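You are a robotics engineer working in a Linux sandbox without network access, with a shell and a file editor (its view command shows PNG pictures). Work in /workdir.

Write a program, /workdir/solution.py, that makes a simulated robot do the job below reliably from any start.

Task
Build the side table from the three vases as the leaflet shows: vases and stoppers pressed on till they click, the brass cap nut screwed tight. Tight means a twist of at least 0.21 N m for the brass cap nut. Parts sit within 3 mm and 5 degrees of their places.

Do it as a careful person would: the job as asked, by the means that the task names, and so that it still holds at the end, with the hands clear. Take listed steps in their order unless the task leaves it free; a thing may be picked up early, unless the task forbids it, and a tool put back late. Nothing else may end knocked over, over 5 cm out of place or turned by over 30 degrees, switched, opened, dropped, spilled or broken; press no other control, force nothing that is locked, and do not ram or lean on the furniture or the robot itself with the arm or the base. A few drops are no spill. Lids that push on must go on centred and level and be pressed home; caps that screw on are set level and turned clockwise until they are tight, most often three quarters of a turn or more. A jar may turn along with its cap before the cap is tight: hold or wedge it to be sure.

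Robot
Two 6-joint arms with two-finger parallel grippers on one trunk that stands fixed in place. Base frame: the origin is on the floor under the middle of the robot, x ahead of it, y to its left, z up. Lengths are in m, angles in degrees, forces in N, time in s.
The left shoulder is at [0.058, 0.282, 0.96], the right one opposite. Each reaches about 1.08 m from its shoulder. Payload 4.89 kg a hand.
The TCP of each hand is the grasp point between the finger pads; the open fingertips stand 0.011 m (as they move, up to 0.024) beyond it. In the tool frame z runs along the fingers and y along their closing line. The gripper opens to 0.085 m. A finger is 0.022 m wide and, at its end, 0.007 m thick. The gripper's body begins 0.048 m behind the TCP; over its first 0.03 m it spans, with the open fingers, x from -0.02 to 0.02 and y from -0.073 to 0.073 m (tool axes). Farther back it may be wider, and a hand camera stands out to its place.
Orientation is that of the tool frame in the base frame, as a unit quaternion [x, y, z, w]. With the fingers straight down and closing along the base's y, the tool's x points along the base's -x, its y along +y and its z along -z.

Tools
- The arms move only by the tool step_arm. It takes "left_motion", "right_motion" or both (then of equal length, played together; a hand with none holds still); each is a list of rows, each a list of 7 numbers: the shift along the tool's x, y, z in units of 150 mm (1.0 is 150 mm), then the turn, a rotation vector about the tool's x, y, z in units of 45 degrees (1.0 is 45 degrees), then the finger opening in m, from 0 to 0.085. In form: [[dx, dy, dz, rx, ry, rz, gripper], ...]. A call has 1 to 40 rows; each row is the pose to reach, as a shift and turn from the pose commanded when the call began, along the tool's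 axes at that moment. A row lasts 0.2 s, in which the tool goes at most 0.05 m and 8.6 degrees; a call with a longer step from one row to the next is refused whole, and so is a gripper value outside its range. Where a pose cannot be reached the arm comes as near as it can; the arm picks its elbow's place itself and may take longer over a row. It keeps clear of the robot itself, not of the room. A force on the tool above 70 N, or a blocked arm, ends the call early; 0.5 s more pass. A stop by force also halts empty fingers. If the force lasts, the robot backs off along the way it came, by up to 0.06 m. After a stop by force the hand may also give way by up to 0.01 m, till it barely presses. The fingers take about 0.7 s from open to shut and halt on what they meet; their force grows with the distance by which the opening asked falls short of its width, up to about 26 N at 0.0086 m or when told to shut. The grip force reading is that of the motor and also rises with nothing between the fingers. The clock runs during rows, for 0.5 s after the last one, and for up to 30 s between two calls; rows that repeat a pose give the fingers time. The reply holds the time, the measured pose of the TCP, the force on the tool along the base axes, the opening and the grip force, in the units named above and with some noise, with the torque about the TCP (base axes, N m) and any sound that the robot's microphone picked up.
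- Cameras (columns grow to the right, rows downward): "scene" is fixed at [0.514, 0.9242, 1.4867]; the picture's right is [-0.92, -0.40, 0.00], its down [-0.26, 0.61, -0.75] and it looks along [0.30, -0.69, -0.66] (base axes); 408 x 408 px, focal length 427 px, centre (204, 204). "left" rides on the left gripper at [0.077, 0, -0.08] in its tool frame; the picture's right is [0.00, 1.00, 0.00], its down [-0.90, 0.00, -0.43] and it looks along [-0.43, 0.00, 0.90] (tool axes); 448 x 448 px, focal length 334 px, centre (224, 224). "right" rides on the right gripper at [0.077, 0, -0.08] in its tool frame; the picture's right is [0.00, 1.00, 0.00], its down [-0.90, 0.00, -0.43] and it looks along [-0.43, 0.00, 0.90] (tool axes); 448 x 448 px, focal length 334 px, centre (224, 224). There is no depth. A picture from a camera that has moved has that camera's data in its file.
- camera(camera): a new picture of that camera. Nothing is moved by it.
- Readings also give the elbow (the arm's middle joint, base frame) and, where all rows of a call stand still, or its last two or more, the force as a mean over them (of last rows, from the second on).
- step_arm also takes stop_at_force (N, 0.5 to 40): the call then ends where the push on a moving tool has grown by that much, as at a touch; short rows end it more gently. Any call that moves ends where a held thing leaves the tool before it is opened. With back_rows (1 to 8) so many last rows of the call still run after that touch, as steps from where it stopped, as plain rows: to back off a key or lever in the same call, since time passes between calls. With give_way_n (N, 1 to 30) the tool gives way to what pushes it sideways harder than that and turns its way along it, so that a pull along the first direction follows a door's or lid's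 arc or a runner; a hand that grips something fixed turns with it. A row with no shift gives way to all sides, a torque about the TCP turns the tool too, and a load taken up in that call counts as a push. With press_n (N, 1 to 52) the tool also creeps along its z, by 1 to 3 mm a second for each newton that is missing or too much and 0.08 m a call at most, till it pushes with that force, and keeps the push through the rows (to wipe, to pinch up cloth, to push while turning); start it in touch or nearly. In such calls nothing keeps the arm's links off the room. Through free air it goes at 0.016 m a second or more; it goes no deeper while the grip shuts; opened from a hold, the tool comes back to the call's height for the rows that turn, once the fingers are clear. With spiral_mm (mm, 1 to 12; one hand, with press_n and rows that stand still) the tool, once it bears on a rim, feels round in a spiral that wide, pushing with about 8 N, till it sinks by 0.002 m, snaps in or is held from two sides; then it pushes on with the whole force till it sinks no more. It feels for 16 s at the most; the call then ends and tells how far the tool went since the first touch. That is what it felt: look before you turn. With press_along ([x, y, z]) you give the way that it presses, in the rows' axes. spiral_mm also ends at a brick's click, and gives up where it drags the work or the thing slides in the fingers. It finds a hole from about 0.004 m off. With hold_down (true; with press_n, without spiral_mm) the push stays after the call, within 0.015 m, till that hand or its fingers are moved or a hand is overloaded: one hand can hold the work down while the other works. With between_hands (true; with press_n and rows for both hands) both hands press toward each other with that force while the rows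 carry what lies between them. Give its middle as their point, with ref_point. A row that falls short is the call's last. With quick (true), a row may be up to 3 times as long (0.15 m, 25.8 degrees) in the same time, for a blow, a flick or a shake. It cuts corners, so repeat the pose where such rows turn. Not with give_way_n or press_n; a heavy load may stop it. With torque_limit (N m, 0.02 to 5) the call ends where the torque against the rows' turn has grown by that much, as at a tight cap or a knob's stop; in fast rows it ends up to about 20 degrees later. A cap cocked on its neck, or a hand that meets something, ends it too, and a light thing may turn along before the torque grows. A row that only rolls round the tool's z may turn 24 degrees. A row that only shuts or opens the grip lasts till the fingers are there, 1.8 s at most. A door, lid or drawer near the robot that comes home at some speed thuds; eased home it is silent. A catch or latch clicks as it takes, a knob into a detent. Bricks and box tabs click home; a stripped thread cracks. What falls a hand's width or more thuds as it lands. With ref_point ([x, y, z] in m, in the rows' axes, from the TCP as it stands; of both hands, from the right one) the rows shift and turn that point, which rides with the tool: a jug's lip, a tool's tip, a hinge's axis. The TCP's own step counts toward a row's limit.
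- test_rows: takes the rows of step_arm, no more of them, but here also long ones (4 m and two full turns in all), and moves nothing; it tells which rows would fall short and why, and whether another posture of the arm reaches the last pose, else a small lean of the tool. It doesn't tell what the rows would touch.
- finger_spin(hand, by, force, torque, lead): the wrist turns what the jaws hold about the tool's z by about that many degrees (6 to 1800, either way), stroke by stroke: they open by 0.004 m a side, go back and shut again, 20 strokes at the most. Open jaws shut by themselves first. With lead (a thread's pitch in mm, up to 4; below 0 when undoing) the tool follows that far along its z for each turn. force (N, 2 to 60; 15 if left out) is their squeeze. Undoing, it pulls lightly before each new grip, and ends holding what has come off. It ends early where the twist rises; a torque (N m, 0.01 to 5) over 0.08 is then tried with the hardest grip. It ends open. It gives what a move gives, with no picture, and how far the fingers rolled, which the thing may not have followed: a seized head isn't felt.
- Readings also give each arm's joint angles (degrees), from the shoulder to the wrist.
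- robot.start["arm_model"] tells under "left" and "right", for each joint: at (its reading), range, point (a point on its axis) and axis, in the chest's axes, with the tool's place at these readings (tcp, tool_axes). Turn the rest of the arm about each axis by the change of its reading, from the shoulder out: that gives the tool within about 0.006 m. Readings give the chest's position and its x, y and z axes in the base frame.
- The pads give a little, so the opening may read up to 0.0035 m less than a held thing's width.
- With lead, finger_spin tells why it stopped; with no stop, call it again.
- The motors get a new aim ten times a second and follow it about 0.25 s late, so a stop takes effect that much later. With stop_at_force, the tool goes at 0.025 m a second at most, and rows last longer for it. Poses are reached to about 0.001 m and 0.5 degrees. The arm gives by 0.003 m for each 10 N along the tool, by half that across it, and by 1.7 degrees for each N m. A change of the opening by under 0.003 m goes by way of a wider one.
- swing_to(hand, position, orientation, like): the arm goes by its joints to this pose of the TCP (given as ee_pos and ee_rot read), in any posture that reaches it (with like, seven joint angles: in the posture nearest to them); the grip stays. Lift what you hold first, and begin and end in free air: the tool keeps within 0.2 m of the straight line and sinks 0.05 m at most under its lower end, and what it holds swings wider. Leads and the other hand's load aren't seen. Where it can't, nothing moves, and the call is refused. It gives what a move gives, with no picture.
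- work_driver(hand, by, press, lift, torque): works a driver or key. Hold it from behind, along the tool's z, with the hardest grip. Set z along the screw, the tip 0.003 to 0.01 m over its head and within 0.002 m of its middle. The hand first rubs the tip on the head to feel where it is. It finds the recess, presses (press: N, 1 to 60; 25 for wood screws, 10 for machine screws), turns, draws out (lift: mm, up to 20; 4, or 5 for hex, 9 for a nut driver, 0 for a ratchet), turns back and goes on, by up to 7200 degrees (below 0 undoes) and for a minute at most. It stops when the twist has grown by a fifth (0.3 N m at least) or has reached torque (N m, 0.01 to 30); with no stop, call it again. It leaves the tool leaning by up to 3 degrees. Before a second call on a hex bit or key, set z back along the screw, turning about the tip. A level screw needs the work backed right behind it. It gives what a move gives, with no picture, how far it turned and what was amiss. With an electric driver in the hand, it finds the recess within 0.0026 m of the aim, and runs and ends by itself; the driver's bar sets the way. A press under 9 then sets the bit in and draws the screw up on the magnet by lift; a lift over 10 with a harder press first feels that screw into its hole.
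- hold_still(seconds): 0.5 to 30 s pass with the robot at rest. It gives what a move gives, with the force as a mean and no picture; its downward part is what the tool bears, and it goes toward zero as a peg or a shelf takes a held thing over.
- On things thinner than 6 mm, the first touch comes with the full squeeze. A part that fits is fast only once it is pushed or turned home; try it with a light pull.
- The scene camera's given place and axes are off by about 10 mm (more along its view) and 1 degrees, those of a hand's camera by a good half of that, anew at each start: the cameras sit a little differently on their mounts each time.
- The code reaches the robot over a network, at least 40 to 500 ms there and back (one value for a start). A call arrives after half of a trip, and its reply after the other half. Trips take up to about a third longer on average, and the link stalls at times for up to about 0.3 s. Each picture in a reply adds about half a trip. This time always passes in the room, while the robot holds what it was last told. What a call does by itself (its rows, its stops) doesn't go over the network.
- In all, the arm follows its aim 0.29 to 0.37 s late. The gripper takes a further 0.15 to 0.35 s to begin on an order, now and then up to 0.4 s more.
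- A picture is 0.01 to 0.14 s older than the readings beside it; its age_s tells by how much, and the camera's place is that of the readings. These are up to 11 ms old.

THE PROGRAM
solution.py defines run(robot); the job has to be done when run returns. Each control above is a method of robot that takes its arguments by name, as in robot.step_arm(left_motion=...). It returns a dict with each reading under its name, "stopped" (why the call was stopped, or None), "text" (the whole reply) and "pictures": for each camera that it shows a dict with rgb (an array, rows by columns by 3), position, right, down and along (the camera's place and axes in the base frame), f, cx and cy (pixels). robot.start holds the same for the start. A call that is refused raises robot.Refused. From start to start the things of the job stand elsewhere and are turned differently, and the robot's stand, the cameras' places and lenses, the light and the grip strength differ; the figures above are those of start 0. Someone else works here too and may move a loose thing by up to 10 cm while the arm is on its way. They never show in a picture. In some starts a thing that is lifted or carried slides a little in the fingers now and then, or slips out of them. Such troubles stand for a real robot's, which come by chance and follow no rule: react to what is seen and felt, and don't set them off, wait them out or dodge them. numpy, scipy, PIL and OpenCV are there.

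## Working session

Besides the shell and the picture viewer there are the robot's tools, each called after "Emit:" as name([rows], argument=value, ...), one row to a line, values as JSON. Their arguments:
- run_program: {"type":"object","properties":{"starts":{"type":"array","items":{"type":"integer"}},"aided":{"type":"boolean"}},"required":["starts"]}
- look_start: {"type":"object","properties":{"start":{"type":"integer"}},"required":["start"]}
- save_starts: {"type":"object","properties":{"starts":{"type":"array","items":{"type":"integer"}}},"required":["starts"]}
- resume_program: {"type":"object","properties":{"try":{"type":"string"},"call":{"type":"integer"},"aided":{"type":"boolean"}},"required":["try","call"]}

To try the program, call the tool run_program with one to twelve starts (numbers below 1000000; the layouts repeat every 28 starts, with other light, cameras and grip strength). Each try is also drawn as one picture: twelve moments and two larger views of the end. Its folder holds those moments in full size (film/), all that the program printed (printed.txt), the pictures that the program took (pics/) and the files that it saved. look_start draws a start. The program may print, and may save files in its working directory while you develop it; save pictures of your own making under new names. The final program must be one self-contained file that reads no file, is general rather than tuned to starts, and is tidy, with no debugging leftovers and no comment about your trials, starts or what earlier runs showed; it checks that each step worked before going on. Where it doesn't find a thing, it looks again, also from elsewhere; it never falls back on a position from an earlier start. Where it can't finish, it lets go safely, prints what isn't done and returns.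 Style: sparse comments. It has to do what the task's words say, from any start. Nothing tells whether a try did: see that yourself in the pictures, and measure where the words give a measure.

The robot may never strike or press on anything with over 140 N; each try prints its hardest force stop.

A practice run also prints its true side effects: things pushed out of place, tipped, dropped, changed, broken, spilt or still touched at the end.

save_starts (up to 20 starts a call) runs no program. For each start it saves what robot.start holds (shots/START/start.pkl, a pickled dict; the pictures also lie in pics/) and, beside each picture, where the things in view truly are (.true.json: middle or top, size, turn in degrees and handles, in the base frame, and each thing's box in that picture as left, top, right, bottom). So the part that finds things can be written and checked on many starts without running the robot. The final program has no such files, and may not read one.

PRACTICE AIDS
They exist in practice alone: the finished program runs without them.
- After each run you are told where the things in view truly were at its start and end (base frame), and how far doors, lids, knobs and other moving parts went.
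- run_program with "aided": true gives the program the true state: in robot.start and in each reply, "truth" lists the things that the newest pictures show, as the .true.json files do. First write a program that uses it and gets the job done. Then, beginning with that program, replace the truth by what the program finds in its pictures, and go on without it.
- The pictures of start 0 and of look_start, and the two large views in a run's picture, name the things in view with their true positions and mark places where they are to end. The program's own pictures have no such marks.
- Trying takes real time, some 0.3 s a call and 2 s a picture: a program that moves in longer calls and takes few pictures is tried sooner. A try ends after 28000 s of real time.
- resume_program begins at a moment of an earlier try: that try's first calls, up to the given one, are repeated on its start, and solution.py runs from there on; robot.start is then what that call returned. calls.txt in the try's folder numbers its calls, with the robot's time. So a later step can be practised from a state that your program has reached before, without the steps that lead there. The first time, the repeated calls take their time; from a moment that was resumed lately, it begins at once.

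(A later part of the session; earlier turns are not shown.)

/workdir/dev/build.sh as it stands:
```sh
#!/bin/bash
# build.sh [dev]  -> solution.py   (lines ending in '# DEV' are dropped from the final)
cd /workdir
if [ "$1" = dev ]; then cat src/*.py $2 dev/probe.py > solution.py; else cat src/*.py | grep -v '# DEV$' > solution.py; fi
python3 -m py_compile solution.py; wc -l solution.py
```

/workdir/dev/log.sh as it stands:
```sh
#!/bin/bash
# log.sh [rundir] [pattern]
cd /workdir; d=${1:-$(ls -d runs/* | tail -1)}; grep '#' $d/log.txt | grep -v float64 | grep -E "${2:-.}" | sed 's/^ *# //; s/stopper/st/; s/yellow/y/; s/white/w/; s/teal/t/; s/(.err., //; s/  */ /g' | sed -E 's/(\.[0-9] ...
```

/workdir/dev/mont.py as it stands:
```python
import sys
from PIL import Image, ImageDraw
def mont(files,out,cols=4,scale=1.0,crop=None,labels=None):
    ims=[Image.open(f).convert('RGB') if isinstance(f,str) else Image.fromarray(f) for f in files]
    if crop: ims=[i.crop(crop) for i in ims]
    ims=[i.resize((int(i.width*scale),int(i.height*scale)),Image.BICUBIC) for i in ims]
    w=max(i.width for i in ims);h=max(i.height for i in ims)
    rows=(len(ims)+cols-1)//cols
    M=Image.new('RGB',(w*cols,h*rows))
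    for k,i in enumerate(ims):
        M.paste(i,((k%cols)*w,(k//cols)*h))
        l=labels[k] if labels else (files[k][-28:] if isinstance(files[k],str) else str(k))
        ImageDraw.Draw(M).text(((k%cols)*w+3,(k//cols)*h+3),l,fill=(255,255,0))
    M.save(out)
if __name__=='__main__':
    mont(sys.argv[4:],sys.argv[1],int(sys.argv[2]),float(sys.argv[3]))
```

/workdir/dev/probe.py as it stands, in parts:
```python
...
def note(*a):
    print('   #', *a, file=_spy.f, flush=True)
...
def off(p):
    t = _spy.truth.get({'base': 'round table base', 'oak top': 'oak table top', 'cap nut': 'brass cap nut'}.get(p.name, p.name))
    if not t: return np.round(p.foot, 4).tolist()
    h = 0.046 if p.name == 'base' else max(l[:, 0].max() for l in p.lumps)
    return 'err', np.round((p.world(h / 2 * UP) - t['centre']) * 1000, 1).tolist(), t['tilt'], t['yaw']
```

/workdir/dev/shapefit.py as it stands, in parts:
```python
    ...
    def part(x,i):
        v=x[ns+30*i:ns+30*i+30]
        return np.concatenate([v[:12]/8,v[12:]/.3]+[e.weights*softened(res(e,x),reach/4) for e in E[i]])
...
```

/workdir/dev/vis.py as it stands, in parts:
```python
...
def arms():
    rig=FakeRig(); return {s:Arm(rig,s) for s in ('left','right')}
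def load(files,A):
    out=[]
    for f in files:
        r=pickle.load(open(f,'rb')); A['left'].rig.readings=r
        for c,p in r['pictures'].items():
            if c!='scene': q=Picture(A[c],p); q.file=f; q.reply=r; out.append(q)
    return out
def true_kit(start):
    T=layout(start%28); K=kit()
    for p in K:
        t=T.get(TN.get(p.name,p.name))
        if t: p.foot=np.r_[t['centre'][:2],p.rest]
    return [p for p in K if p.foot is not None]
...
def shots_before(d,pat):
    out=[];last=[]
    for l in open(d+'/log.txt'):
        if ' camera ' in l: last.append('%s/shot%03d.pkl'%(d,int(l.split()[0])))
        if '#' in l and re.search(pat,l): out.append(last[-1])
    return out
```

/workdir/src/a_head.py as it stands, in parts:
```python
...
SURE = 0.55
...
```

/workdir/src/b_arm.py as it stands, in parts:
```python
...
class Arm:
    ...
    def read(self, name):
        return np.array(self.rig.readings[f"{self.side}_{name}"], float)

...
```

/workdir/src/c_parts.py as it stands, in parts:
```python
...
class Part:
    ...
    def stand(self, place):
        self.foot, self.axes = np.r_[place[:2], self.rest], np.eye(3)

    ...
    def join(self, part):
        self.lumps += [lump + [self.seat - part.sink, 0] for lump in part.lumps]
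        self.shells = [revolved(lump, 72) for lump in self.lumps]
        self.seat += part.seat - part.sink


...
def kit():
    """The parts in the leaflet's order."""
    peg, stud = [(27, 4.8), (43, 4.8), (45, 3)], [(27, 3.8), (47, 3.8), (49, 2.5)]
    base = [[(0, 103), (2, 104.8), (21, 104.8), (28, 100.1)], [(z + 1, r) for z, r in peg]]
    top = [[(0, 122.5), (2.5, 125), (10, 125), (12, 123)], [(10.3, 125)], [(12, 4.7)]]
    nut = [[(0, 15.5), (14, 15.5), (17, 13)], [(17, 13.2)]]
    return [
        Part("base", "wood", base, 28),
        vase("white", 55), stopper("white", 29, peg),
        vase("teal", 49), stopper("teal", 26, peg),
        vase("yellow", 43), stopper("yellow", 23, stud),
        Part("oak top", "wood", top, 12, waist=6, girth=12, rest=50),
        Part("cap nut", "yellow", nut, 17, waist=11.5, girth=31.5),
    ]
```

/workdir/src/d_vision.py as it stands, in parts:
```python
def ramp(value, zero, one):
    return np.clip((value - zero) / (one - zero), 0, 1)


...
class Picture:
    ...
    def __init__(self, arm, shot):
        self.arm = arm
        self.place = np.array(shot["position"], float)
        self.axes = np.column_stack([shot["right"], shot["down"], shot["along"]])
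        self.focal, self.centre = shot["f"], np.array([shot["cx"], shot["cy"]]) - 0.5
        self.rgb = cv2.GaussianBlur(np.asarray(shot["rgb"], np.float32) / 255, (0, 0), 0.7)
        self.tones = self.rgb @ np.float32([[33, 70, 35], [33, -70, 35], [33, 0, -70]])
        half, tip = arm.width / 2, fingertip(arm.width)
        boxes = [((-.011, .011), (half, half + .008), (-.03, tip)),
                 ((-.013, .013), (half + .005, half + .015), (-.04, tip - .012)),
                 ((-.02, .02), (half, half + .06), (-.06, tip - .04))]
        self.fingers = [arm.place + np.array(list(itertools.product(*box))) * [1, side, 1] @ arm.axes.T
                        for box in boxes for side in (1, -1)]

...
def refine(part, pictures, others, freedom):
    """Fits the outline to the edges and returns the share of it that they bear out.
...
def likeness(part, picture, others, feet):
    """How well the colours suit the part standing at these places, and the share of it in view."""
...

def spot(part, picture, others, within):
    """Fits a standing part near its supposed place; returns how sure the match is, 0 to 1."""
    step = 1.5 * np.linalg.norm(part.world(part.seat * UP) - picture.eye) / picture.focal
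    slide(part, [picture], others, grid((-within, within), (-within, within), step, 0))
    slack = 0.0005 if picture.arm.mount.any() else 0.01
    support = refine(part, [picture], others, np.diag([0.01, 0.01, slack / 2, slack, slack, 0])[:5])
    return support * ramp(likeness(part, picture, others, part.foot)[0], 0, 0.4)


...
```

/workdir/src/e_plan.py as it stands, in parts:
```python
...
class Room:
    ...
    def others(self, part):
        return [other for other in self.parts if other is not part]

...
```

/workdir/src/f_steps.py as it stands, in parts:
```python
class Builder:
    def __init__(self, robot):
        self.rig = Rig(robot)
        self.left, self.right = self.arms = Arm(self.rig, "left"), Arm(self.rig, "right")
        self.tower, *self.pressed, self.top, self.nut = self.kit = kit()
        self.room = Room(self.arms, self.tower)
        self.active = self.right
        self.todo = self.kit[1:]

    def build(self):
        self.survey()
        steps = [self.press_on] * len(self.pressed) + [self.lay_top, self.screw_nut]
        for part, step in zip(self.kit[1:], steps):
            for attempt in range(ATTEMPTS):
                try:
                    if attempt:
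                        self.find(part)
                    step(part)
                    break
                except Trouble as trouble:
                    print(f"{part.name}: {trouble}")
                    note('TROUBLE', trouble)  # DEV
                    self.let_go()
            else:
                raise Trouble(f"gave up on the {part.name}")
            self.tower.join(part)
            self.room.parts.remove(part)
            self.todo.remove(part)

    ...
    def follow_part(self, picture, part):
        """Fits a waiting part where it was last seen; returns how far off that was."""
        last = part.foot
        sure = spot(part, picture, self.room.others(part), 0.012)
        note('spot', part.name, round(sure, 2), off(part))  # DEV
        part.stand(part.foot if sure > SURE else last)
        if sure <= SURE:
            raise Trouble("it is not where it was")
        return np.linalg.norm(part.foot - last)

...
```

```bash
cd /workdir; ls runs; dev/log.sh | tail -60; cat dev/vis.py; ls runs/018_start2 | head -30
```

```text
003_start1
004_start1
005_start1
006_start1
007_start1
008_start1
009_start1
010_start1
011_start1
014_start0
015_start104
015_start127
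015_start143
015_start192
015_start28
015_start41
015_start74
015_start93
016_start28
017_start143
017_start16
017_start74
018_start2
spot t st 0.96 [0.2, 0.8, 0.6], 0, 78.0)
spot t st 0.93 [0.3, 0.5, 0.5], 0, 78.0)
spot t st 0.82 [-0.0, 0.8, 0.9], 0, 78.0)
spot t st 0.83 [0.3, 0.4, 0.3], 0, 78.0)
hold t st 0.77 moved [ 0.9916 1.1604 -0.4038] tilt [-1.0949 -0.2252] [1.0, 0.1, -0.9], 0, 95.0)
tower 0.94 [0.2, 0.7, 0.1], 0, -86.0) [0.7942 0.2188 1.0297]
hold t st 0.89 moved [-0.6829 0.0831 -0.5766] tilt [-0.058 -0.094] [0.6, 0.4, -1.2], 1, 95.0)
pressed snap -0.0009 [0.1, 0.6, -0.7], 0, 95.0)
plan y vase 1.9 right (45, 180) None
spot y vase 0.93 [0.3, 0.1, -0.4], 0, -90.0)
spot y vase 0.88 [0.2, 0.4, -0.2], 0, -90.0)
spot y vase 0.73 [0.2, 0.6, 0.1], 0, -90.0)
hold y vase 0.85 moved [0.4281 0.6627 1.2669] tilt [-0.5958 -0.6813] [0.3, 0.2, 1.3], 0, -81.0)
tower 0.93 [-0.1, 0.4, 0.0], 0, -86.0) [0.7939 0.2184 1.0416]
hold y vase 0.68 moved [-0.2257 0.2798 -1.0201] tilt [-0.0524 0.253 ] [-0.2, 0.8, -0.4], 1, -81.0)
pressed snap 0.0006 [-1.0, 0.4, -0.1], 0, -80.0)
plan y st 3.2 right (45, 180) None
spot y st 0.89 [0.0, 0.7, 0.5], 0, 6.0)
spot y st 0.87 [-0.1, 0.7, 0.5], 0, 6.0)
spot y st 0.93 [-0.1, 0.7, 0.5], 0, 6.0)
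spot y st 0.91 [-0.0, 0.7, 0.6], 0, 6.0)
hold y st 0.97 moved [0.6173 1.0655 0.2957] tilt [-0.8078 -0.8322] [-0.3, 0.3, 0.3], 0, 35.0)
tower 0.94 [-0.4, 0.6, 0.1], 0, -86.0) [0.7937 0.2186 1.1449]
hold y st 0.84 moved [ 0.6587 0.8528 -3.2863] tilt [-0.4931 -0.241 ] [0.5, 0.9, -3.2], 2, 35.0)
hold y st 0.86 moved [-0.0547 0.2676 0.0346] tilt [-0.1884 0.0447] [0.2, 0.7, -2.5], 2, 34.0)
pressed snap -0.0023 [0.5, 0.5, -3.0], 0, 35.0)
spot oak top 0.81 [-0.5, 0.1, -0.0], 0, -90.0)
spot oak top 0.82 [-0.5, 0.1, -0.0], 0, -90.0)
spot oak top 0.77 [-0.4, 0.0, -0.0], 0, -90.0)
tower 0.74 [0.0, 0.7, -0.0], 0, -86.0) [0.794 0.2189 1.1568]
hold oak top 0.91 moved [ 0.3852 0.65 -0.7858] tilt [ 2.8178 -1.863 ] [0.4, 0.5, -0.3], 3, -105.0)
hold oak top 0.91 moved [ 0.0081 -0.2104 -0.0805] tilt [0.1379 0.2577] [0.3, 0.4, 0.2], 1, -105.0)
hold oak top 0.89 moved [ 0.0381 0.3549 -0.1287] tilt [-0.3718 -0.3295] [-0.6, 0.2, 0.1], 0, -105.0)
top 0.0003 [-0.6, 0.2, 0.1], 0, -105.0)
plan cap nut 15.8 left (15, 0) None
spot cap nut 0.77 [-0.5, -0.7, 0.5], 0, 119.0)
spot cap nut 0.61 [-0.5, -0.6, 0.5], 0, 119.0)
spot cap nut 0.45 [-1.9, 0.1, 0.4], 0, 119.0)
TROUBLE it is not where it was
plan cap nut 15.8 left (15, 0) None
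spot cap nut 0.75 [-0.4, -0.5, 0.5], 0, 119.0)
spot cap nut 0.59 [-0.5, -0.3, 0.5], 0, 119.0)
spot cap nut 0.48 [-1.8, 0.2, 0.3], 0, 119.0)
TROUBLE it is not where it was
plan cap nut 15.8 left (15, 0) None
spot cap nut 0.75 [-0.5, -0.5, 0.5], 0, 119.0)
spot cap nut 0.6 [-0.7, -0.4, 0.5], 0, 119.0)
spot cap nut 0.45 [-2.5, 0.3, 0.4], 0, 119.0)
TROUBLE it is not where it was
plan cap nut 15.8 left (15, 0) None
spot cap nut 0.76 [-0.7, -0.3, 0.5], 0, 119.0)
spot cap nut 0.61 [-0.1, -0.4, 0.5], 0, 119.0)
spot cap nut 0.44 [-2.0, 0.2, 0.4], 0, 119.0)
TROUBLE it is not where it was
plan cap nut 15.8 left (15, 0) None
spot cap nut 0.75 [-0.5, -0.7, 0.5], 0, 119.0)
spot cap nut 0.61 [-0.4, -0.5, 0.5], 0, 119.0)
spot cap nut 0.43 [-2.1, 0.1, 0.4], 0, 119.0)
TROUBLE it is not where it was
cpu 58.8693
import sys,pickle,glob,functools,time,re; sys.path.insert(0,'/workdir/dev')
from layouts import layout
from mont import mont
for _f in sorted(glob.glob('/workdir/src/*.py')): exec(compile(open(_f).read(),_f,'exec'))
np.set_printoptions(suppress=True,precision=2,linewidth=200)
TN={'base':'round table base','oak top':'oak table top','cap nut':'brass cap nut'}
class FakeRig: readings={}
def arms():
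    rig=FakeRig(); return {s:Arm(rig,s) for s in ('left','right')}
def load(files,A):
    out=[]
    for f in files:
        r=pickle.load(open(f,'rb')); A['left'].rig.readings=r
        for c,p in r['pictures'].items():
            if c!='scene': q=Picture(A[c],p); q.file=f; q.reply=r; out.append(q)
    return out
def true_kit(start):
    T=layout(start%28); K=kit()
    for p in K:
        t=T.get(TN.get(p.name,p.name))
        if t: p.foot=np.r_[t['centre'][:2],p.rest]
    return [p for p in K if p.foot is not None]
def draw(pic,parts,s=2):
    im=cv2.resize((pic.rgb*255).clip(0,255).astype(np.uint8),None,fx=s,fy=s,interpolation=cv2.INTER_CUBIC)
    for f in pic.fingers: cv2.polylines(im,[cv2.convexHull(((pic.project(f)+.5)*s).astype(np.int32))],True,(0,80,255))
    for p in parts:
        pts,n=pic.outline(p,[o for o in parts if o is not p])
        for u,v in (pic.project(p.world(pts))+.5)*s-.5: im[int(v):int(v)+2,int(u):int(u)+2]=(255,0,0)
    return im
def startof(d): return int(re.search(r'start(\d+)',d).group(1))
def note(*a): pass
def edgeview(q,p,others,s=2,crop=(84,168,364,448)):
    im=cv2.resize((q.rgb*255).clip(0,255).astype(np.uint8),None,fx=s,fy=s,interpolation=cv2.INTER_CUBIC)
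    for f in q.fingers: cv2.polylines(im,[cv2.convexHull(((q.project(f)+.5)*s).astype(np.int32))],True,(0,80,255))
    e=Edges(q,p,others,2); hit=e.weights*ramp(np.abs(e.misses(p.foot,p.axes)),1.4,.7)
    for (u,v),h in zip((q.project(p.world(e.points))+.5)*s-.5,hit): im[int(v):int(v)+2,int(u):int(u)+2]=(0,255,0) if h>.5 else (255,0,0)
    return im[crop[1]*s:crop[3]*s,crop[0]*s:crop[2]*s]
def shots_before(d,pat):
    out=[];last=[]
    for l in open(d+'/log.txt'):
        if ' camera ' in l: last.append('%s/shot%03d.pkl'%(d,int(l.split()[0])))
        if '#' in l and re.search(pat,l): out.append(last[-1])
    return out
calls.txt
film
film.png
log.txt
pics
printed.txt
shot000.pkl
shot001.pkl
shot002.pkl
shot004.pkl
shot006.pkl
shot008.pkl
shot010.pkl
shot012.pkl
shot014.pkl
shot017.pkl
shot019.pkl
shot021.pkl
shot023.pkl
shot025.pkl
shot027.pkl
shot029.pkl
shot033.pkl
shot035.pkl
shot037.pkl
shot039.pkl
shot041.pkl
shot045.pkl
shot047.pkl
shot049.pkl
```

View /workdir/start0/pics/000_scene.png

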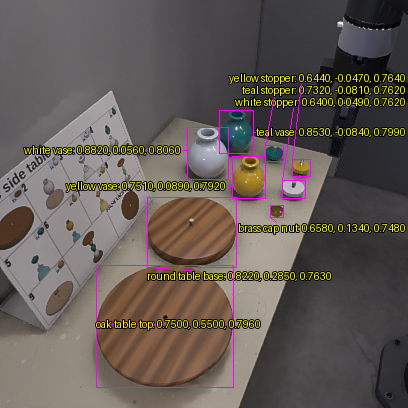

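```bash
cd /workdir; python3 - <<'E'
import re
def sub(f,a,b):
    s=open(f).read(); assert s.count(a)==1,(f,a,s.count(a)); open(f,'w').write(s.replace(a,b))
sub('src/c_parts.py','nut = [[(0, 15.5), (14, 15.5), (17, 13)], [(17, 13.2)]]','nut = [[(0, 15), (1.1, 16), (13, 16), (16.1, 13.1)], [(16.1, 13.1)]]')
sub('src/c_parts.py','nut, 17, waist','nut, 16, waist')
sub('src/d_vision.py','''((-.02, .02), (half, half + .06), (-.06, tip - .04))]''','''((-.02, .02), (half, half + .06), (-.06, tip - .04)),
                 ((-.02, .02), (0, .05), (-.06, -.048))]''')
sub('src/d_vision.py','''def spot(part, picture, others, within):
    """Fits a standing part near its supposed place; returns how sure the match is, 0 to 1."""
''','''def track(part, picture, others, within):
    """Fits a standing part near its supposed place; returns the share of its outline that is borne out."""
''')
sub('src/d_vision.py','''    support = refine(part, [picture], others, np.diag([0.01, 0.01, slack / 2, slack, slack, 0])[:5])
    return support * ramp(likeness(part, picture, others, part.foot)[0], 0, 0.4)
''','''    return refine(part, [picture], others, np.diag([0.01, 0.01, slack / 2, slack, slack, 0])[:5])


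def spot(part, picture, others, within):
    """Like track, but the colour has to suit as well."""
    return track(part, picture, others, within) * ramp(likeness(part, picture, others, part.foot)[0], 0, 0.4)
''')
E
cat > /tmp/t1.py <<'E'
exec(open('dev/vis.py').read())
d='runs/018_start2'
A=arms()
cal=[l for l in open(d+'/log.txt') if 'calibrated' in l][0]; print(cal[:400])
print(len(shots_before(d,'spot')))
E
python3 /tmp/t1.py; grep -n "cap nut" runs/018_start2/log.txt | head -3; grep -n "" runs/018_start2/log.txt | sed -n '195,240p' | cut -c1-220
```

```text
   # calibrated 0.18905600019160348 [array([ 0.0053, -0.0013,  0.0007,  0.0045,  0.004 ,  0.0024]), array([-0.004 ,  0.0035, -0.0114, -0.0027, -0.0046,  0.0042])] [('err', [0.2, -0.5, 0.0], 0, -86.0), ('err', [-0.2, 0.2, 0.0], 0, -76.0), ('err', [-0.4, -0.1, 0.5], 0, -124.0), ('err', [0.1, 0.0, -0.2], 0, 43.0), ('err', [0.1, 0.9, 0.5], 0, 78.0), ('err', [0.4, 0.5, -0.4], 0, -90.0), ('err', [0.4, 1
46
142:   # cap nut [0.6486 0.0569 0.7406] [np.float64(0.7583323176283827), np.float64(0.48261587957313334), np.float64(0.974912591008159), np.float64(0.9443422728883801), np.float64(0.9135869572826849), np.float64(0.9129482811189598), np.float64(0.8170587037389461), np.float64(0.9478336405617801)]
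143:   # cap nut [0.6486 0.057  0.7407] [np.float64(0.7568332414541926), np.float64(0.4702925112811985), np.float64(0.9754985507761686), np.float64(0.9458317913026011), np.float64(0.9153064520719638), np.float64(0.9138236260532039), np.float64(0.8160746162074765), np.float64(0.9449459036303127)]
144:   # cap nut [0.7406 0.0623 0.74  ] [np.float64(0.0), np.float64(0.18647592391570708), np.float64(0.003145377278118306), np.float64(0.14933702908060556), np.float64(0.0)]
195:   # spot white vase 0.47 ('err', [-0.3, 0.4, 0.9], 0, -76.0)
196:   # TROUBLE it is not where it was
197:30 75.5 step_arm {'right_motion': 2} [0.9227, 0.0202, 0.8745] F [0.0, 0.3, 0.1] T [0.0, -0.02, 0.03] w 0.0854  
198:31 77.3 step_arm {'right_motion': 5} [0.9224, 0.0199, 0.956] F [0.2, 0.2, -0.3] T [0.0, 0.01, 0.0] w 0.0854  
199:32 79.2 step_arm {'right_motion': 5} [0.7925, 0.0219, 1.0229] F [0.6, 0.7, -0.8] T [0.01, 0.01, 0.02] w 0.0854  
200:33 79.2 camera {'camera': 'right'} [0.7925, 0.0219, 1.0229] F [0.6, 0.7, -0.8] T [0.01, 0.01, 0.02] w 0.0854  {'taken': ''}
201:34 83.7 step_arm {'right_motion': 17} [0.8427, -0.0544, 1.0317] F [0.8, 0.8, 0.4] T [-0.03, 0.01, 0.0] w 0.0854  
202:35 83.7 camera {'camera': 'right'} [0.8427, -0.0544, 1.0317] F [0.8, 0.8, 0.4] T [-0.03, 0.01, 0.0] w 0.0854  {'taken': ''}
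203:   # white vase [0.9291 0.0214 0.74  ] [np.float64(0.9348779992914872), np.float64(0.8919322546206948)]
204:   # white vase [1.0609 0.253  0.74  ] [np.float64(0.21544311388335663), np.float64(0.1281842290398933)]
205:   # white vase [0.9291 0.0214 0.74  ] [np.float64(0.9349054511967639), np.float64(0.8915519112284703)]
206:   # plan white vase 0.7 right (45, -180) None
207:36 89.1 step_arm {'right_motion': 17} [0.922, 0.0213, 0.9646] F [-0.6, -0.2, 0.0] T [-0.04, -0.01, -0.03] w 0.0825  
208:37 89.1 camera {'camera': 'right'} [0.922, 0.0213, 0.9646] F [-0.6, -0.2, 0.0] T [-0.04, -0.01, -0.03] w 0.0825  {'taken': ''}
209:   # spot white vase 0.72 ('err', [-0.1, 0.1, 0.5], 0, -76.0)
210:38 92.2 step_arm {'right_motion': 6, 'stop_at_force': 5} [0.9245, 0.0215, 0.9199] F [0.5, 0.8, -0.1] T [-0.02, -0.02, -0.02] w 0.0825  
211:39 92.2 camera {'camera': 'right'} [0.9245, 0.0215, 0.9199] F [0.5, 0.8, -0.1] T [-0.02, -0.02, -0.02] w 0.0825  {'taken': ''}
212:   # spot white vase 0.65 ('err', [-0.1, 0.3, 0.8], 0, -76.0)
213:40 95.4 step_arm {'right_motion': 6, 'stop_at_force': 5} [0.924, 0.0212, 0.874] F [-0.3, -0.3, 0.2] T [0.0, -0.02, 0.0] w 0.0825  
214:41 95.4 camera {'camera': 'right'} [0.924, 0.0212, 0.874] F [-0.3, -0.3, 0.2] T [0.0, -0.02, 0.0] w 0.0825  {'taken': ''}
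215:   # spot white vase 0.43 ('err', [-0.4, 0.2, 0.9], 0, -76.0)
216:   # TROUBLE it is not where it was
217:42 97.6 step_arm {'right_motion': 2} [0.924, 0.0212, 0.8741] F [-0.7, 0.3, -0.3] T [-0.02, 0.01, 0.03] w 0.0851  
218:43 99.4 step_arm {'right_motion': 5} [0.9244, 0.0221, 0.954] F [-0.4, 0.1, -0.5] T [0.01, 0.02, 0.01] w 0.0851  
219:44 101.3 step_arm {'right_motion': 5} [0.7922, 0.0213, 1.0257] F [0.3, 0.1, -0.3] T [-0.02, 0.01, 0.03] w 0.0851  
220:45 101.3 camera {'camera': 'right'} [0.7922, 0.0213, 1.0257] F [0.3, 0.1, -0.3] T [-0.02, 0.01, 0.03] w 0.0851  {'taken': ''}
221:46 105.8 step_arm {'right_motion': 17} [0.8414, -0.0562, 1.0321] F [-0.5, 0.3, -0.1] T [-0.02, 0.02, -0.03] w 0.0851  
222:47 105.8 camera {'camera': 'right'} [0.8414, -0.0562, 1.0321] F [-0.5, 0.3, -0.1] T [-0.02, 0.02, -0.03] w 0.0851  {'taken': ''}
223:   # white vase [0.929  0.0213 0.74  ] [np.float64(0.9284063162718426), np.float64(0.9054779591225082)]
224:   # white vase [1.0605 0.253  0.74  ] [np.float64(0.22311199079015795), np.float64(0.07889408204144051)]
225:   # white vase [0.929  0.0213 0.74  ] [np.float64(0.9277600864325295), np.float64(0.90559066652412)]
226:   # plan white vase 0.7 right (45, -180) None
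227:48 111.2 step_arm {'right_motion': 17} [0.9247, 0.0227, 0.9655] F [-0.1, 0.1, -0.4] T [0.02, -0.01, -0.02] w 0.0821  
228:49 111.2 camera {'camera': 'right'} [0.9247, 0.0227, 0.9655] F [-0.1, 0.1, -0.4] T [0.02, -0.01, -0.02] w 0.0821  {'taken': ''}
229:   # spot white vase 0.71 ('err', [0.1, 0.3, 0.5], 0, -76.0)
230:50 114.4 step_arm {'right_motion': 6, 'stop_at_force': 5} [0.9227, 0.0204, 0.9188] F [0.7, -0.6, 0.1] T [-0.01, -0.01, 0.02] w 0.0821  
231:51 114.4 camera {'camera': 'right'} [0.9227, 0.0204, 0.9188] F [0.7, -0.6, 0.1] T [-0.01, -0.01, 0.02] w 0.0821  {'taken': ''}
232:   # spot white vase 0.72 ('err', [-0.3, 0.5, 0.9], 0, -76.0)
233:52 117.5 step_arm {'right_motion': 6, 'stop_at_force': 5} [0.9223, 0.0218, 0.8744] F [-0.6, 0.6, 0.9] T [-0.02, 0.0, -0.01] w 0.0821  
234:53 117.5 camera {'camera': 'right'} [0.9223, 0.0218, 0.8744] F [-0.6, 0.6, 0.9] T [-0.02, 0.0, -0.01] w 0.0821  {'taken': ''}
235:   # spot white vase 0.61 ('err', [-0.4, 0.5, 0.8], 0, -76.0)
236:54 120.2 step_arm {'right_motion': 2} [0.9223, 0.0214, 0.8746] F [0.1, -0.8, -0.9] T [0.03, 0.02, -0.03] w 0.0539  
237:55 122.1 step_arm {'right_motion': 5} [0.9235, 0.0211, 0.9043] F [-0.3, -0.4, -3.7] T [0.01, 0.03, 0.0] w 0.0539  
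238:56 127.0 step_arm {'right_motion': 20} [0.6426, 0.1822, 0.9371] F [0.2, 0.1, -3.0] T [0.01, 0.03, -0.01] w 0.0539  
239:57 127.0 camera {'camera': 'right'} [0.6426, 0.1822, 0.9371] F [0.2, 0.1, -3.0] T [0.01, 0.03, -0.01] w 0.0539  {'taken': ''}
240:   # hold white vase 0.8 moved [-0.1314  0.0477  1.6942] tilt [-0.2463 -0.2571] ('err', [-0.3, 0.1, 1.2], 0, -61.0)
```

```bash
cd /workdir; python3 - <<'E'
def sub(f,a,b):
    s=open(f).read(); assert s.count(a)==1,(f,a,s.count(a)); open(f,'w').write(s.replace(a,b))
sub('src/f_steps.py','''        sure = spot(part, picture, self.room.others(part), 0.012)
        note('spot', part.name, round(sure, 2), off(part))  # DEV
        part.stand(part.foot if sure > SURE else last)
        if sure <= SURE:
''','''        sure = track(part, picture, self.room.others(part), 0.012)
        note('spot', part.name, round(sure, 2), off(part))  # DEV
        part.stand(part.foot if sure > 0.45 else last)
        if sure <= 0.45:
''')
sub('src/f_steps.py','''        steps = [self.press_on] * len(self.pressed) + [self.lay_top, self.screw_nut]
        for part, step in zip(self.kit[1:], steps):
''','''        for part in list(self.todo):
            state(self)  # DEV
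            step = {self.top: self.lay_top, self.nut: self.screw_nut}.get(part, self.press_on)
''')
sub('src/f_steps.py','self.tower, *self.pressed, self.top','self.tower, *_, self.top')
E
cat >> dev/probe.py <<'E'
import json as _js
def state(b):
    st = dict(call=_spy.n, mounts=[a.mount.tolist() for a in b.arms], angles=[a.angles.tolist() for a in b.arms], openings=[a.opening for a in b.arms],
              feet=[p.foot.tolist() for p in b.kit], todo=len(b.todo), active=b.active.side)
    print(_js.dumps(st), file=open('states.txt', 'a'))
def _restore(b):
    st = RESUME
    for a, m, an, o in zip(b.arms, st['mounts'], st['angles'], st['openings']):
        a.mount, a.angles, a.opening = np.array(m), np.array(an), o
    for p, f in zip(b.kit, st['feet']): p.foot = np.array(f)
    b.todo = b.kit[-st['todo']:]
    for p in b.kit[1:-st['todo']]: b.tower.join(p)
    b.room.parts += [b.tower] + b.todo
    b.active = b.arms[st['active'] == 'right']
if 'RESUME' in globals(): Builder.survey = _restore
E
cat > dev/resume.sh <<'E'
#!/bin/bash
# resume.sh rundir todo  -> dev build that resumes with so many parts left; prints the call number
cd /workdir; l=$(grep "\"todo\": $2," $1/states.txt | tail -1); echo "RESUME = $l" > /tmp/resume.py; dev/build.sh dev "/tmp/resume.py $3"; echo $l | cut -c1-15
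E
chmod +x dev/resume.sh; grep -n "" runs/018_start2/log.txt | grep -v float64 | grep -A14 "# top " | cut -c1-200; sed -n '1,3p' runs/018_start2/calls.txt | cut -c1-200
```

```text
422:   # top 0.00033167457789207155 ('err', [-0.6, 0.2, 0.1], 0, -105.0)
423:184 367.9 step_arm {'left_motion': 2} [0.6861, 0.2489, 1.1633] F [0.6, -0.4, -0.9] T [0.03, 0.04, -0.01] w 0.0375  
424:185 369.7 step_arm {'left_motion': 5} [0.6194, 0.267, 1.1632] F [-1.1, -0.3, 0.1] T [0.0, 0.02, 0.04] w 0.0375  
425:186 372.2 step_arm {'left_motion': 8} [0.559, 0.5212, 1.0993] F [0.5, -1.0, -0.1] T [0.02, 0.01, 0.02] w 0.0375  
426:187 376.4 swing_to {'hand': 'left'} [0.5598, 0.5202, 1.0998] F [0.3, 0.4, -0.5] T [-0.02, 0.02, 0.04] w 0.0375  
427:188 380.6 step_arm {'right_motion': 16} [0.5217, -0.4992, 1.1527] F [0.0, 1.1, -0.3] T [-0.01, -0.02, 0.0] w 0.072  
428:   # plan cap nut 15.8 left (15, 0) None
429:189 385.5 step_arm {'left_motion': 18} [0.6385, 0.0678, 0.8606] F [-0.1, -0.4, -0.2] T [-0.01, -0.05, -0.02] w 0.0575  
430:190 385.5 camera {'camera': 'left'} [0.6385, 0.0678, 0.8606] F [-0.1, -0.4, -0.2] T [-0.01, -0.05, -0.02] w 0.0575  {'taken': ''}
431:   # spot cap nut 0.77 ('err', [-0.5, -0.7, 0.5], 0, 119.0)
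432:191 388.6 step_arm {'left_motion': 6, 'stop_at_force': 5} [0.6413, 0.0663, 0.8144] F [-0.8, 0.1, -0.1] T [0.0, -0.01, 0.01] w 0.0575  
433:192 388.6 camera {'camera': 'left'} [0.6413, 0.0663, 0.8144] F [-0.8, 0.1, -0.1] T [0.0, -0.01, 0.01] w 0.0575  {'taken': ''}
434:   # spot cap nut 0.61 ('err', [-0.5, -0.6, 0.5], 0, 119.0)
435:193 391.8 step_arm {'left_motion': 6, 'stop_at_force': 5} [0.6417, 0.0681, 0.7694] F [-1.1, 0.8, 1.1] T [0.0, 0.01, -0.01] w 0.0575  
436:194 391.8 camera {'camera': 'left'} [0.6417, 0.0681, 0.7694] F [-1.1, 0.8, 1.1] T [0.0, 0.01, -0.01] w 0.0575  {'taken': ''}
1 0.1 s camera
2 0.3 s camera
3 2.6 s step_arm
```

```bash
cd /workdir; cat > /tmp/t1.py <<'E'
exec(open('dev/vis.py').read())
import json
d='runs/018_start2'
A=arms(); q=load([d+'/shot190.pkl'],A)
print(Rotation.from_matrix(A['right'].axes).as_euler('ZYZ',degrees=True)*[1,-1,1]+[0,180,0], A['right'].read('joint angles'))
an=Rotation.from_matrix(A['right'].axes).as_euler('ZYZ',degrees=True)*[1,-1,1]+[0,180,0]
K=true_kit(2)
st=dict(call=188,mounts=[[0.0053,-0.0013,0.0007,0.0045,0.004,0.0024],[-0.004,0.0035,-0.0114,-0.0027,-0.0046,0.0042]],angles=[[10,60,-90],an.tolist()],openings=[.038,.072],feet=[p.foot.tolist() for p in K],todo=1,active='left')
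open(d+'/states.txt','w').write(json.dumps(st)+'\n')
E
python3 /tmp/t1.py; dev/resume.sh runs/018_start2 1
```

```text
[-26.67  35.06 149.96] [-26.1 -21.9   0.  120.8 133.9  90.3 150.4]
1112 solution.py
{"call": 188, "
```

Emit:
resume_program(try="018_start2", call=188, aided=true)

```text
start 2: the program ran to its end; ended at 674 s after 119 calls; force stops 0; side effects: none; picture: runs/019_start2/film.png
truly, at the start (base frame, m): round table base middle [0.794, 0.219, 0.763], turned -86.0 degrees; oak table top middle [0.75, 0.5, 0.796], turned -90.0 degrees; white vase middle [0.929, 0.021, 0.806], turned -76.0 degrees; white stopper middle [0.645, -0.055, 0.762], turned -124.0 degrees; teal vase middle [0.914, -0.145, 0.799], turned 43.0 degrees; teal stopper middle [0.743, -0.086, 0.762], turned 78.0 degrees; yellow vase middle [0.763, 0.04, 0.792], turned -90.0 degrees; yellow stopper middle [0.649, -0.188, 0.764], turned 6.0 degrees; brass cap nut middle [0.645, 0.066, 0.748], turned 119.0 degrees
truly, at the end (base frame, m): round table base middle [0.794, 0.219, 0.763], turned -86.0 degrees; oak table top middle [0.793, 0.219, 1.163], turned -106.0 degrees; white vase middle [0.794, 0.219, 0.834], turned -61.0 degrees; teal vase middle [0.794, 0.219, 0.971], turned 67.0 degrees; teal stopper middle [0.794, 0.219, 1.037], turned 95.0 degrees; yellow vase middle [0.794, 0.219, 1.094], turned -81.0 degrees; yellow stopper middle [0.794, 0.219, 1.155], turned 35.0 degrees; brass cap nut middle [0.794, 0.219, 1.178], turned 99.0 degrees
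The side table is built.
```

```bash
cd /workdir; cut -c1-190 runs/019_start2/log.txt | head -70; dev/log.sh "" 'stroke|twist' | tail -22; tail -22 runs/019_start2/log.txt | cut -c1-190
```

```text
0 380.6 start {} [0.5216, -0.4992, 1.1528] F [0.5, -0.7, -0.2] T [-0.02, 0.0, 0.01] w 0.0724  
   # plan cap nut 15.8 left (15, 0) None
1 385.6 step_arm {'left_motion': 18} [0.6392, 0.068, 0.8602] F [1.5, 0.2, 0.4] T [-0.01, -0.02, 0.01] w 0.0577  
2 385.6 camera {'camera': 'left'} [0.6392, 0.068, 0.8602] F [1.5, 0.2, 0.4] T [-0.01, -0.02, 0.01] w 0.0577  {'taken': ''}
   # spot cap nut 0.71 ('err', [-0.4, -0.8, 0.1], 0, 119.0)
3 388.7 step_arm {'left_motion': 6, 'stop_at_force': 5} [0.641, 0.0661, 0.8145] F [-0.2, 0.4, -0.1] T [-0.02, 0.0, -0.01] w 0.0577  
4 388.7 camera {'camera': 'left'} [0.641, 0.0661, 0.8145] F [-0.2, 0.4, -0.1] T [-0.02, 0.0, -0.01] w 0.0577  {'taken': ''}
   # spot cap nut 0.71 ('err', [-0.4, -0.7, 0.0], 0, 119.0)
5 391.8 step_arm {'left_motion': 6, 'stop_at_force': 5} [0.641, 0.0679, 0.7696] F [1.1, 0.3, -0.5] T [-0.01, 0.0, -0.02] w 0.0577  
6 391.8 camera {'camera': 'left'} [0.641, 0.0679, 0.7696] F [1.1, 0.3, -0.5] T [-0.01, 0.0, -0.02] w 0.0577  {'taken': ''}
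   # spot cap nut 0.73 ('err', [-0.4, -0.5, -0.2], 0, 119.0)
7 393.2 step_arm {'left_motion': 2, 'stop_at_force': 5} [0.6401, 0.067, 0.7697] F [-0.2, 0.9, -0.2] T [0.02, 0.0, 0.02] w 0.0577  
8 393.2 camera {'camera': 'left'} [0.6401, 0.067, 0.7697] F [-0.2, 0.9, -0.2] T [0.02, 0.0, 0.02] w 0.0577  {'taken': ''}
   # spot cap nut 0.73 ('err', [-0.4, -0.6, -0.2], 0, 119.0)
9 395.3 step_arm {'left_motion': 2} [0.6402, 0.067, 0.7699] F [-0.3, -0.1, -0.4] T [-0.01, 0.02, -0.01] w 0.0322  
10 397.1 step_arm {'left_motion': 5} [0.6405, 0.0676, 0.7994] F [-0.2, 0.2, -1.2] T [0.01, -0.02, -0.04] w 0.0322  
11 400.9 step_arm {'left_motion': 14} [0.6423, 0.0662, 1.1748] F [0.7, -0.2, -0.2] T [0.0, 0.04, 0.0] w 0.0322  
12 404.5 step_arm {'left_motion': 14} [0.7885, 0.2222, 1.2332] F [-0.1, 0.0, -1.2] T [0.0, 0.02, 0.03] w 0.0322  
13 408.7 step_arm {'right_motion': 16} [0.7099, 0.059, 1.2458] F [-0.1, 0.2, 0.6] T [-0.02, -0.02, 0.03] w 0.0724  
14 408.7 camera {'camera': 'left'} [0.7886, 0.2227, 1.2329] F [-0.5, -0.1, -0.1] T [0.02, -0.01, -0.02] w 0.0322  {'taken': ''}
15 408.7 camera {'camera': 'right'} [0.7099, 0.059, 1.2458] F [-0.1, 0.2, 0.6] T [-0.02, -0.02, 0.03] w 0.0724  {'taken': ''}
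   # hold cap nut 0.67 moved [-0.7353  0.0754 -0.4865] tilt [ 0.7528 -0.4695] ('err', [0.2, -0.8, -0.1], 0, 113.0)
   # tower 0.75 ('err', [-0.1, 1.4, 0.2], 0, -86.0) [0.7936 0.2195 1.169 ]
16 410.6 step_arm {'left_motion': 2} [0.7899, 0.2225, 1.2167] F [0.8, 0.0, -1.4] T [0.03, 0.03, 0.01] w 0.0322  
17 411.9 step_arm {'left_motion': 2} [0.7894, 0.2218, 1.2151] F [-0.9, -0.7, -1.3] T [-0.02, -0.01, -0.01] w 0.0322  
18 411.9 camera {'camera': 'left'} [0.7894, 0.2218, 1.2151] F [-0.9, -0.7, -1.3] T [-0.02, -0.01, -0.01] w 0.0322  {'taken': ''}
19 411.9 camera {'camera': 'right'} [0.7101, 0.0592, 1.2456] F [-0.4, -0.2, 0.2] T [0.01, 0.03, 0.01] w 0.0724  {'taken': ''}
   # hold cap nut 0.63 moved [0.2966 0.1709 0.1229] tilt [0.071  0.3224] ('err', [0.4, -0.8, -0.7], 1, 113.0)
20 416.6 step_arm {'right_motion': 16} [0.519, -0.5022, 1.1504] F [-0.2, -0.5, -0.2] T [-0.01, -0.01, -0.02] w 0.0724  
21 418.5 step_arm {'left_motion': 9, 'stop_at_force': 3} [0.7888, 0.2218, 1.2068] F [0.7, -1.0, 0.0] T [-0.04, 0.0, -0.03] w 0.0322 stopped in row 6 (left hand): the force on the tool change
22 420.1 step_arm {'left_motion': 4} [0.7889, 0.2221, 1.2068] F [0.9, -3.6, 3.7] T [-0.17, -0.03, -0.02] w 0.0322  
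   # nut down 0.007880675877837362 ('err', [0.1, -0.4, -0.0], 0, 114.0)
23 422.5 step_arm {'left_motion': 8, 'torque_limit': 0.25} [0.793, 0.2244, 1.2068] F [0.4, -1.3, 3.5] T [-0.02, 0.0, 0.05] w 0.0322  
   # stroke 58.15429666902591 0.048852476720913064 ('err', [-0.8, -0.3, -0.1], 0, 56.0)
24 424.6 step_arm {'left_motion': 2} [0.7931, 0.2243, 1.2068] F [0.1, 0.1, -0.1] T [0.0, 0.01, 0.02] w 0.046  
25 429.8 step_arm {'left_motion': 22} [0.7917, 0.2142, 1.2032] F [-0.2, 0.5, 0.3] T [-0.04, 0.02, 0.0] w 0.046  
26 431.0 step_arm {'left_motion': 2} [0.7924, 0.2148, 1.2074] F [0.2, -0.1, -0.1] T [-0.02, -0.01, 0.0] w 0.046  
27 432.2 step_arm {'left_motion': 2} [0.7922, 0.2148, 1.206] F [-0.6, -0.8, -0.6] T [-0.01, 0.0, -0.04] w 0.046  
28 434.0 step_arm {'left_motion': 2} [0.7922, 0.2148, 1.2061] F [0.5, -0.1, -0.4] T [-0.02, 0.0, -0.01] w 0.0318  
29 435.6 step_arm {'left_motion': 4} [0.7918, 0.2155, 1.2062] F [0.4, -0.8, 3.6] T [-0.05, -0.02, 0.03] w 0.0318  
30 440.7 step_arm {'left_motion': 21, 'torque_limit': 0.25} [0.7932, 0.2238, 1.2055] F [0.5, -2.1, 4.4] T [-0.05, -0.03, 0.01] w 0.0318  
   # stroke 210.08000737340225 0.008746994141551815 ('err', [0.1, -1.1, -1.0], 0, -97.0)
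31 443.1 step_arm {'left_motion': 2} [0.7932, 0.2236, 1.2055] F [-0.5, 0.4, 0.7] T [0.01, 0.01, 0.01] w 0.0453  
32 448.4 step_arm {'left_motion': 22} [0.792, 0.2165, 1.2045] F [-0.6, -0.1, 0.1] T [0.0, 0.02, 0.02] w 0.0453  
33 449.6 step_arm {'left_motion': 2} [0.7909, 0.2144, 1.2056] F [-0.7, -0.3, -0.7] T [-0.03, -0.04, 0.0] w 0.0453  
34 450.8 step_arm {'left_motion': 2} [0.7924, 0.2141, 1.2052] F [-0.5, 0.3, -0.1] T [-0.02, 0.02, -0.03] w 0.0453  
35 453.3 step_arm {'left_motion': 2} [0.7924, 0.2142, 1.2053] F [0.1, 0.8, 0.2] T [-0.02, 0.01, -0.01] w 0.0319  
36 454.9 step_arm {'left_motion': 4} [0.7921, 0.2142, 1.2053] F [0.0, -0.4, 3.9] T [0.02, 0.01, 0.0] w 0.0319  
37 460.0 step_arm {'left_motion': 21, 'torque_limit': 0.25} [0.793, 0.2244, 1.2049] F [0.8, -1.5, 5.0] T [-0.12, -0.05, 0.0] w 0.0319  
   # stroke 361.40640762215094 -0.002993021430703325 ('err', [0.4, -0.9, -0.3], 0, 111.0)
38 462.1 step_arm {'left_motion': 2} [0.793, 0.2244, 1.2049] F [-0.4, -0.9, -0.3] T [0.01, -0.01, 0.0] w 0.0452  
39 467.5 step_arm {'left_motion': 23} [0.7914, 0.2145, 1.2038] F [0.0, 0.6, -0.7] T [-0.02, 0.03, 0.02] w 0.0452  
40 468.7 step_arm {'left_motion': 2} [0.793, 0.2149, 1.2053] F [-0.1, -0.4, -0.1] T [-0.01, 0.02, 0.01] w 0.0452  
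41 469.9 step_arm {'left_motion': 2} [0.7918, 0.2152, 1.2061] F [0.5, 0.5, 0.1] T [-0.01, -0.02, -0.04] w 0.0452  
42 471.5 step_arm {'left_motion': 2} [0.7926, 0.2153, 1.2051] F [-0.8, -0.6, 0.0] T [-0.03, -0.06, -0.02] w 0.0317  
43 473.1 step_arm {'left_motion': 4} [0.7916, 0.2153, 1.2051] F [2.4, -0.3, 2.1] T [-0.01, -0.1, -0.01] w 0.0317  
44 478.2 step_arm {'left_motion': 21, 'torque_limit': 0.25} [0.7925, 0.2236, 1.2043] F [3.0, -1.9, 4.8] T [-0.09, -0.28, 0.03] w 0.0317  
   # stroke 513.2118042581815 0.01976257290743335 ('err', [0.5, -0.7, -1.2], 0, -41.0)
45 480.6 step_arm {'left_motion': 2} [0.7924, 0.2232, 1.2046] F [1.0, -0.6, -0.3] T [0.02, -0.01, -0.01] w 0.0458  
46 485.9 step_arm {'left_motion': 22} [0.7913, 0.2152, 1.2026] F [-0.5, -0.4, -0.3] T [0.02, -0.01, 0.01] w 0.0458  
47 487.1 step_arm {'left_motion': 2} [0.7923, 0.2156, 1.2056] F [-0.9, 0.1, -0.5] T [0.01, -0.02, 0.0] w 0.0458  
48 488.3 step_arm {'left_motion': 2} [0.7916, 0.215, 1.2045] F [-0.4, 0.3, 0.2] T [-0.01, 0.01, -0.03] w 0.0458  
49 490.1 step_arm {'left_motion': 2} [0.7919, 0.215, 1.2048] F [0.4, -0.4, 0.1] T [-0.01, 0.02, 0.01] w 0.0314  
50 495.1 step_arm {'left_motion': 21, 'torque_limit': 0.25} [0.7931, 0.2238, 1.2042] F [-0.8, -0.5, -0.2] T [0.02, 0.05, 0.04] w 0.0314  
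   # stroke 665.6858811798118 0.043732066653484156 ('err', [-0.3, -1.1, -0.6], 0, 166.0)
51 496.8 step_arm {'left_motion': 2} [0.7931, 0.2238, 1.2042] F [-0.7, -0.3, 0.1] T [-0.02, 0.0, 0.0] w 0.0453  
52 502.0 step_arm {'left_motion': 22} [0.7927, 0.2148, 1.2039] F [-0.1, 0.2, -0.5] T [-0.02, -0.03, 0.02] w 0.0453  
53 503.2 step_arm {'left_motion': 2} [0.7923, 0.2152, 1.2042] F [0.9, -0.9, -0.6] T [-0.02, -0.01, 0.03] w 0.0453  
54 504.4 step_arm {'left_motion': 2} [0.7916, 0.2142, 1.2044] F [0.0, 0.2, 0.5] T [-0.01, -0.01, 0.0] w 0.0453  
55 506.2 step_arm {'left_motion': 2} [0.7917, 0.2142, 1.2046] F [-0.3, -0.6, 0.3] T [-0.01, 0.02, 0.0] w 0.0315  
stroke 58.1542 0.0488 [-0.8, -0.3, -0.1], 0, 56.0)
stroke 210.0800 0.0087 [0.1, -1.1, -1.0], 0, -97.0)
stroke 361.4064 -0.0029 [0.4, -0.9, -0.3], 0, 111.0)
stroke 513.2118 0.0197 [0.5, -0.7, -1.2], 0, -41.0)
stroke 665.6858 0.0437 [-0.3, -1.1, -0.6], 0, 166.0)
stroke 818.1008 0.0250 [-0.2, -0.5, -1.3], 0, 14.0)
stroke 970.9811 0.0404 [-0.6, -0.5, -0.4], 0, -138.0)
stroke 1122.9846 0.0363 [0.8, -0.5, -0.1], 0, 69.0)
stroke 1275.4267 0.0382 [0.2, -0.2, -0.7], 0, -84.0)
stroke 1428.6194 0.0056 [0.6, -0.7, -0.6], 0, 123.0)
stroke 1582.0891 0.0303 [0.8, 0.0, -0.7], 0, -29.0)
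stroke 1735.6334 0.0271 [-0.1, -0.4, -0.1], 0, 179.0)
stroke 1889.1863 0.0423 [0.6, -1.0, -0.7], 0, 26.0)
stroke 2040.7798 0.0598 [0.9, -0.9, -0.6], 0, -126.0)
stroke 2171.3205 -0.3118 [0.5, -0.4, -0.6], 0, 101.0)
twist 0.0716 [0.4, -0.3, -0.6], 0, 101.0)
twist 0.2386 [0.8, -0.5, -0.8], 0, 100.0)
twist 0.2864 [0.9, 0.5, -0.8], 0, 99.0)
104 641.2 step_arm {'left_motion': 21, 'torque_limit': 0.25} [0.7926, 0.2239, 1.2003] F [0.5, -2.0, 2.9] T [-0.09, -0.03, 0.06] w 0.032  
   # stroke 2040.7798757963637 0.059853541880412864 ('err', [0.9, -0.9, -0.6], 0, -126.0)
105 642.8 step_arm {'left_motion': 2} [0.7932, 0.2253, 1.1992] F [0.4, 0.2, -0.3] T [-0.01, -0.04, 0.0] w 0.0463  
106 648.0 step_arm {'left_motion': 22} [0.7905, 0.2138, 1.1997] F [-0.3, 0.8, -0.7] T [-0.03, -0.03, 0.03] w 0.0463  
107 649.2 step_arm {'left_motion': 2} [0.7925, 0.2152, 1.1997] F [0.1, 0.3, 0.4] T [0.01, 0.01, -0.03] w 0.0463  
108 650.4 step_arm {'left_motion': 2} [0.7925, 0.2151, 1.1997] F [0.4, -0.1, 0.0] T [-0.03, 0.01, 0.02] w 0.0463  
109 652.0 step_arm {'left_motion': 2} [0.7925, 0.2151, 1.1997] F [0.2, 0.7, 0.8] T [0.0, -0.01, 0.03] w 0.0317  
110 656.6 step_arm {'left_motion': 21, 'torque_limit': 0.25} [0.791, 0.2223, 1.1994] F [1.2, -0.6, 1.1] T [-0.01, 0.06, -0.31] w 0.0317 stopped in row 20 (left hand): the torque grew by the 
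   # stroke 2171.3205592966606 -0.31181649445484916 ('err', [0.5, -0.4, -0.6], 0, 101.0)
111 658.1 step_arm {'left_motion': 3} [0.7908, 0.2224, 1.1994] F [0.9, -0.6, 0.5] T [-0.15, 0.19, 0.1] w 0.0317  
112 659.7 hold_still {'seconds': 1} [0.7908, 0.2224, 1.1994] F [0.1, -0.7, 0.6] T [-0.12, 0.15, 0.07] w 0.0317  
   # twist 0.07169106515949975 ('err', [0.4, -0.3, -0.6], 0, 101.0)
113 661.1 step_arm {'left_motion': 3} [0.7914, 0.2234, 1.1992] F [0.4, -0.8, -0.6] T [-0.08, 0.04, 0.3] w 0.0317  
114 662.8 hold_still {'seconds': 1} [0.7913, 0.2234, 1.1992] F [1.0, -1.1, -1.0] T [-0.08, -0.01, 0.24] w 0.0317  
   # twist 0.2386369681877933 ('err', [0.8, -0.5, -0.8], 0, 100.0)
115 664.2 step_arm {'left_motion': 3} [0.7916, 0.2234, 1.1992] F [0.2, 0.5, -0.8] T [-0.03, -0.01, 0.33] w 0.0317  
116 665.9 hold_still {'seconds': 1} [0.7915, 0.2234, 1.1992] F [0.9, 0.0, 0.5] T [0.01, 0.0, 0.29] w 0.0317  
   # twist 0.28646209398373745 ('err', [0.9, 0.5, -0.8], 0, 99.0)
117 667.7 step_arm {'left_motion': 2} [0.7914, 0.2233, 1.1997] F [-0.4, 0.0, 0.4] T [0.0, -0.01, -0.02] w 0.0571  
118 669.5 step_arm {'left_motion': 5} [0.7906, 0.2252, 1.2596] F [-0.4, -0.8, 0.7] T [0.0, -0.02, -0.03] w 0.0571  
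119 673.4 step_arm {'left_motion': 15} [0.516, 0.5983, 1.1501] F [0.1, 0.6, 0.1] T [-0.01, 0.0, 0.02] w 0.0571  
   # cpu 2.28578093
```

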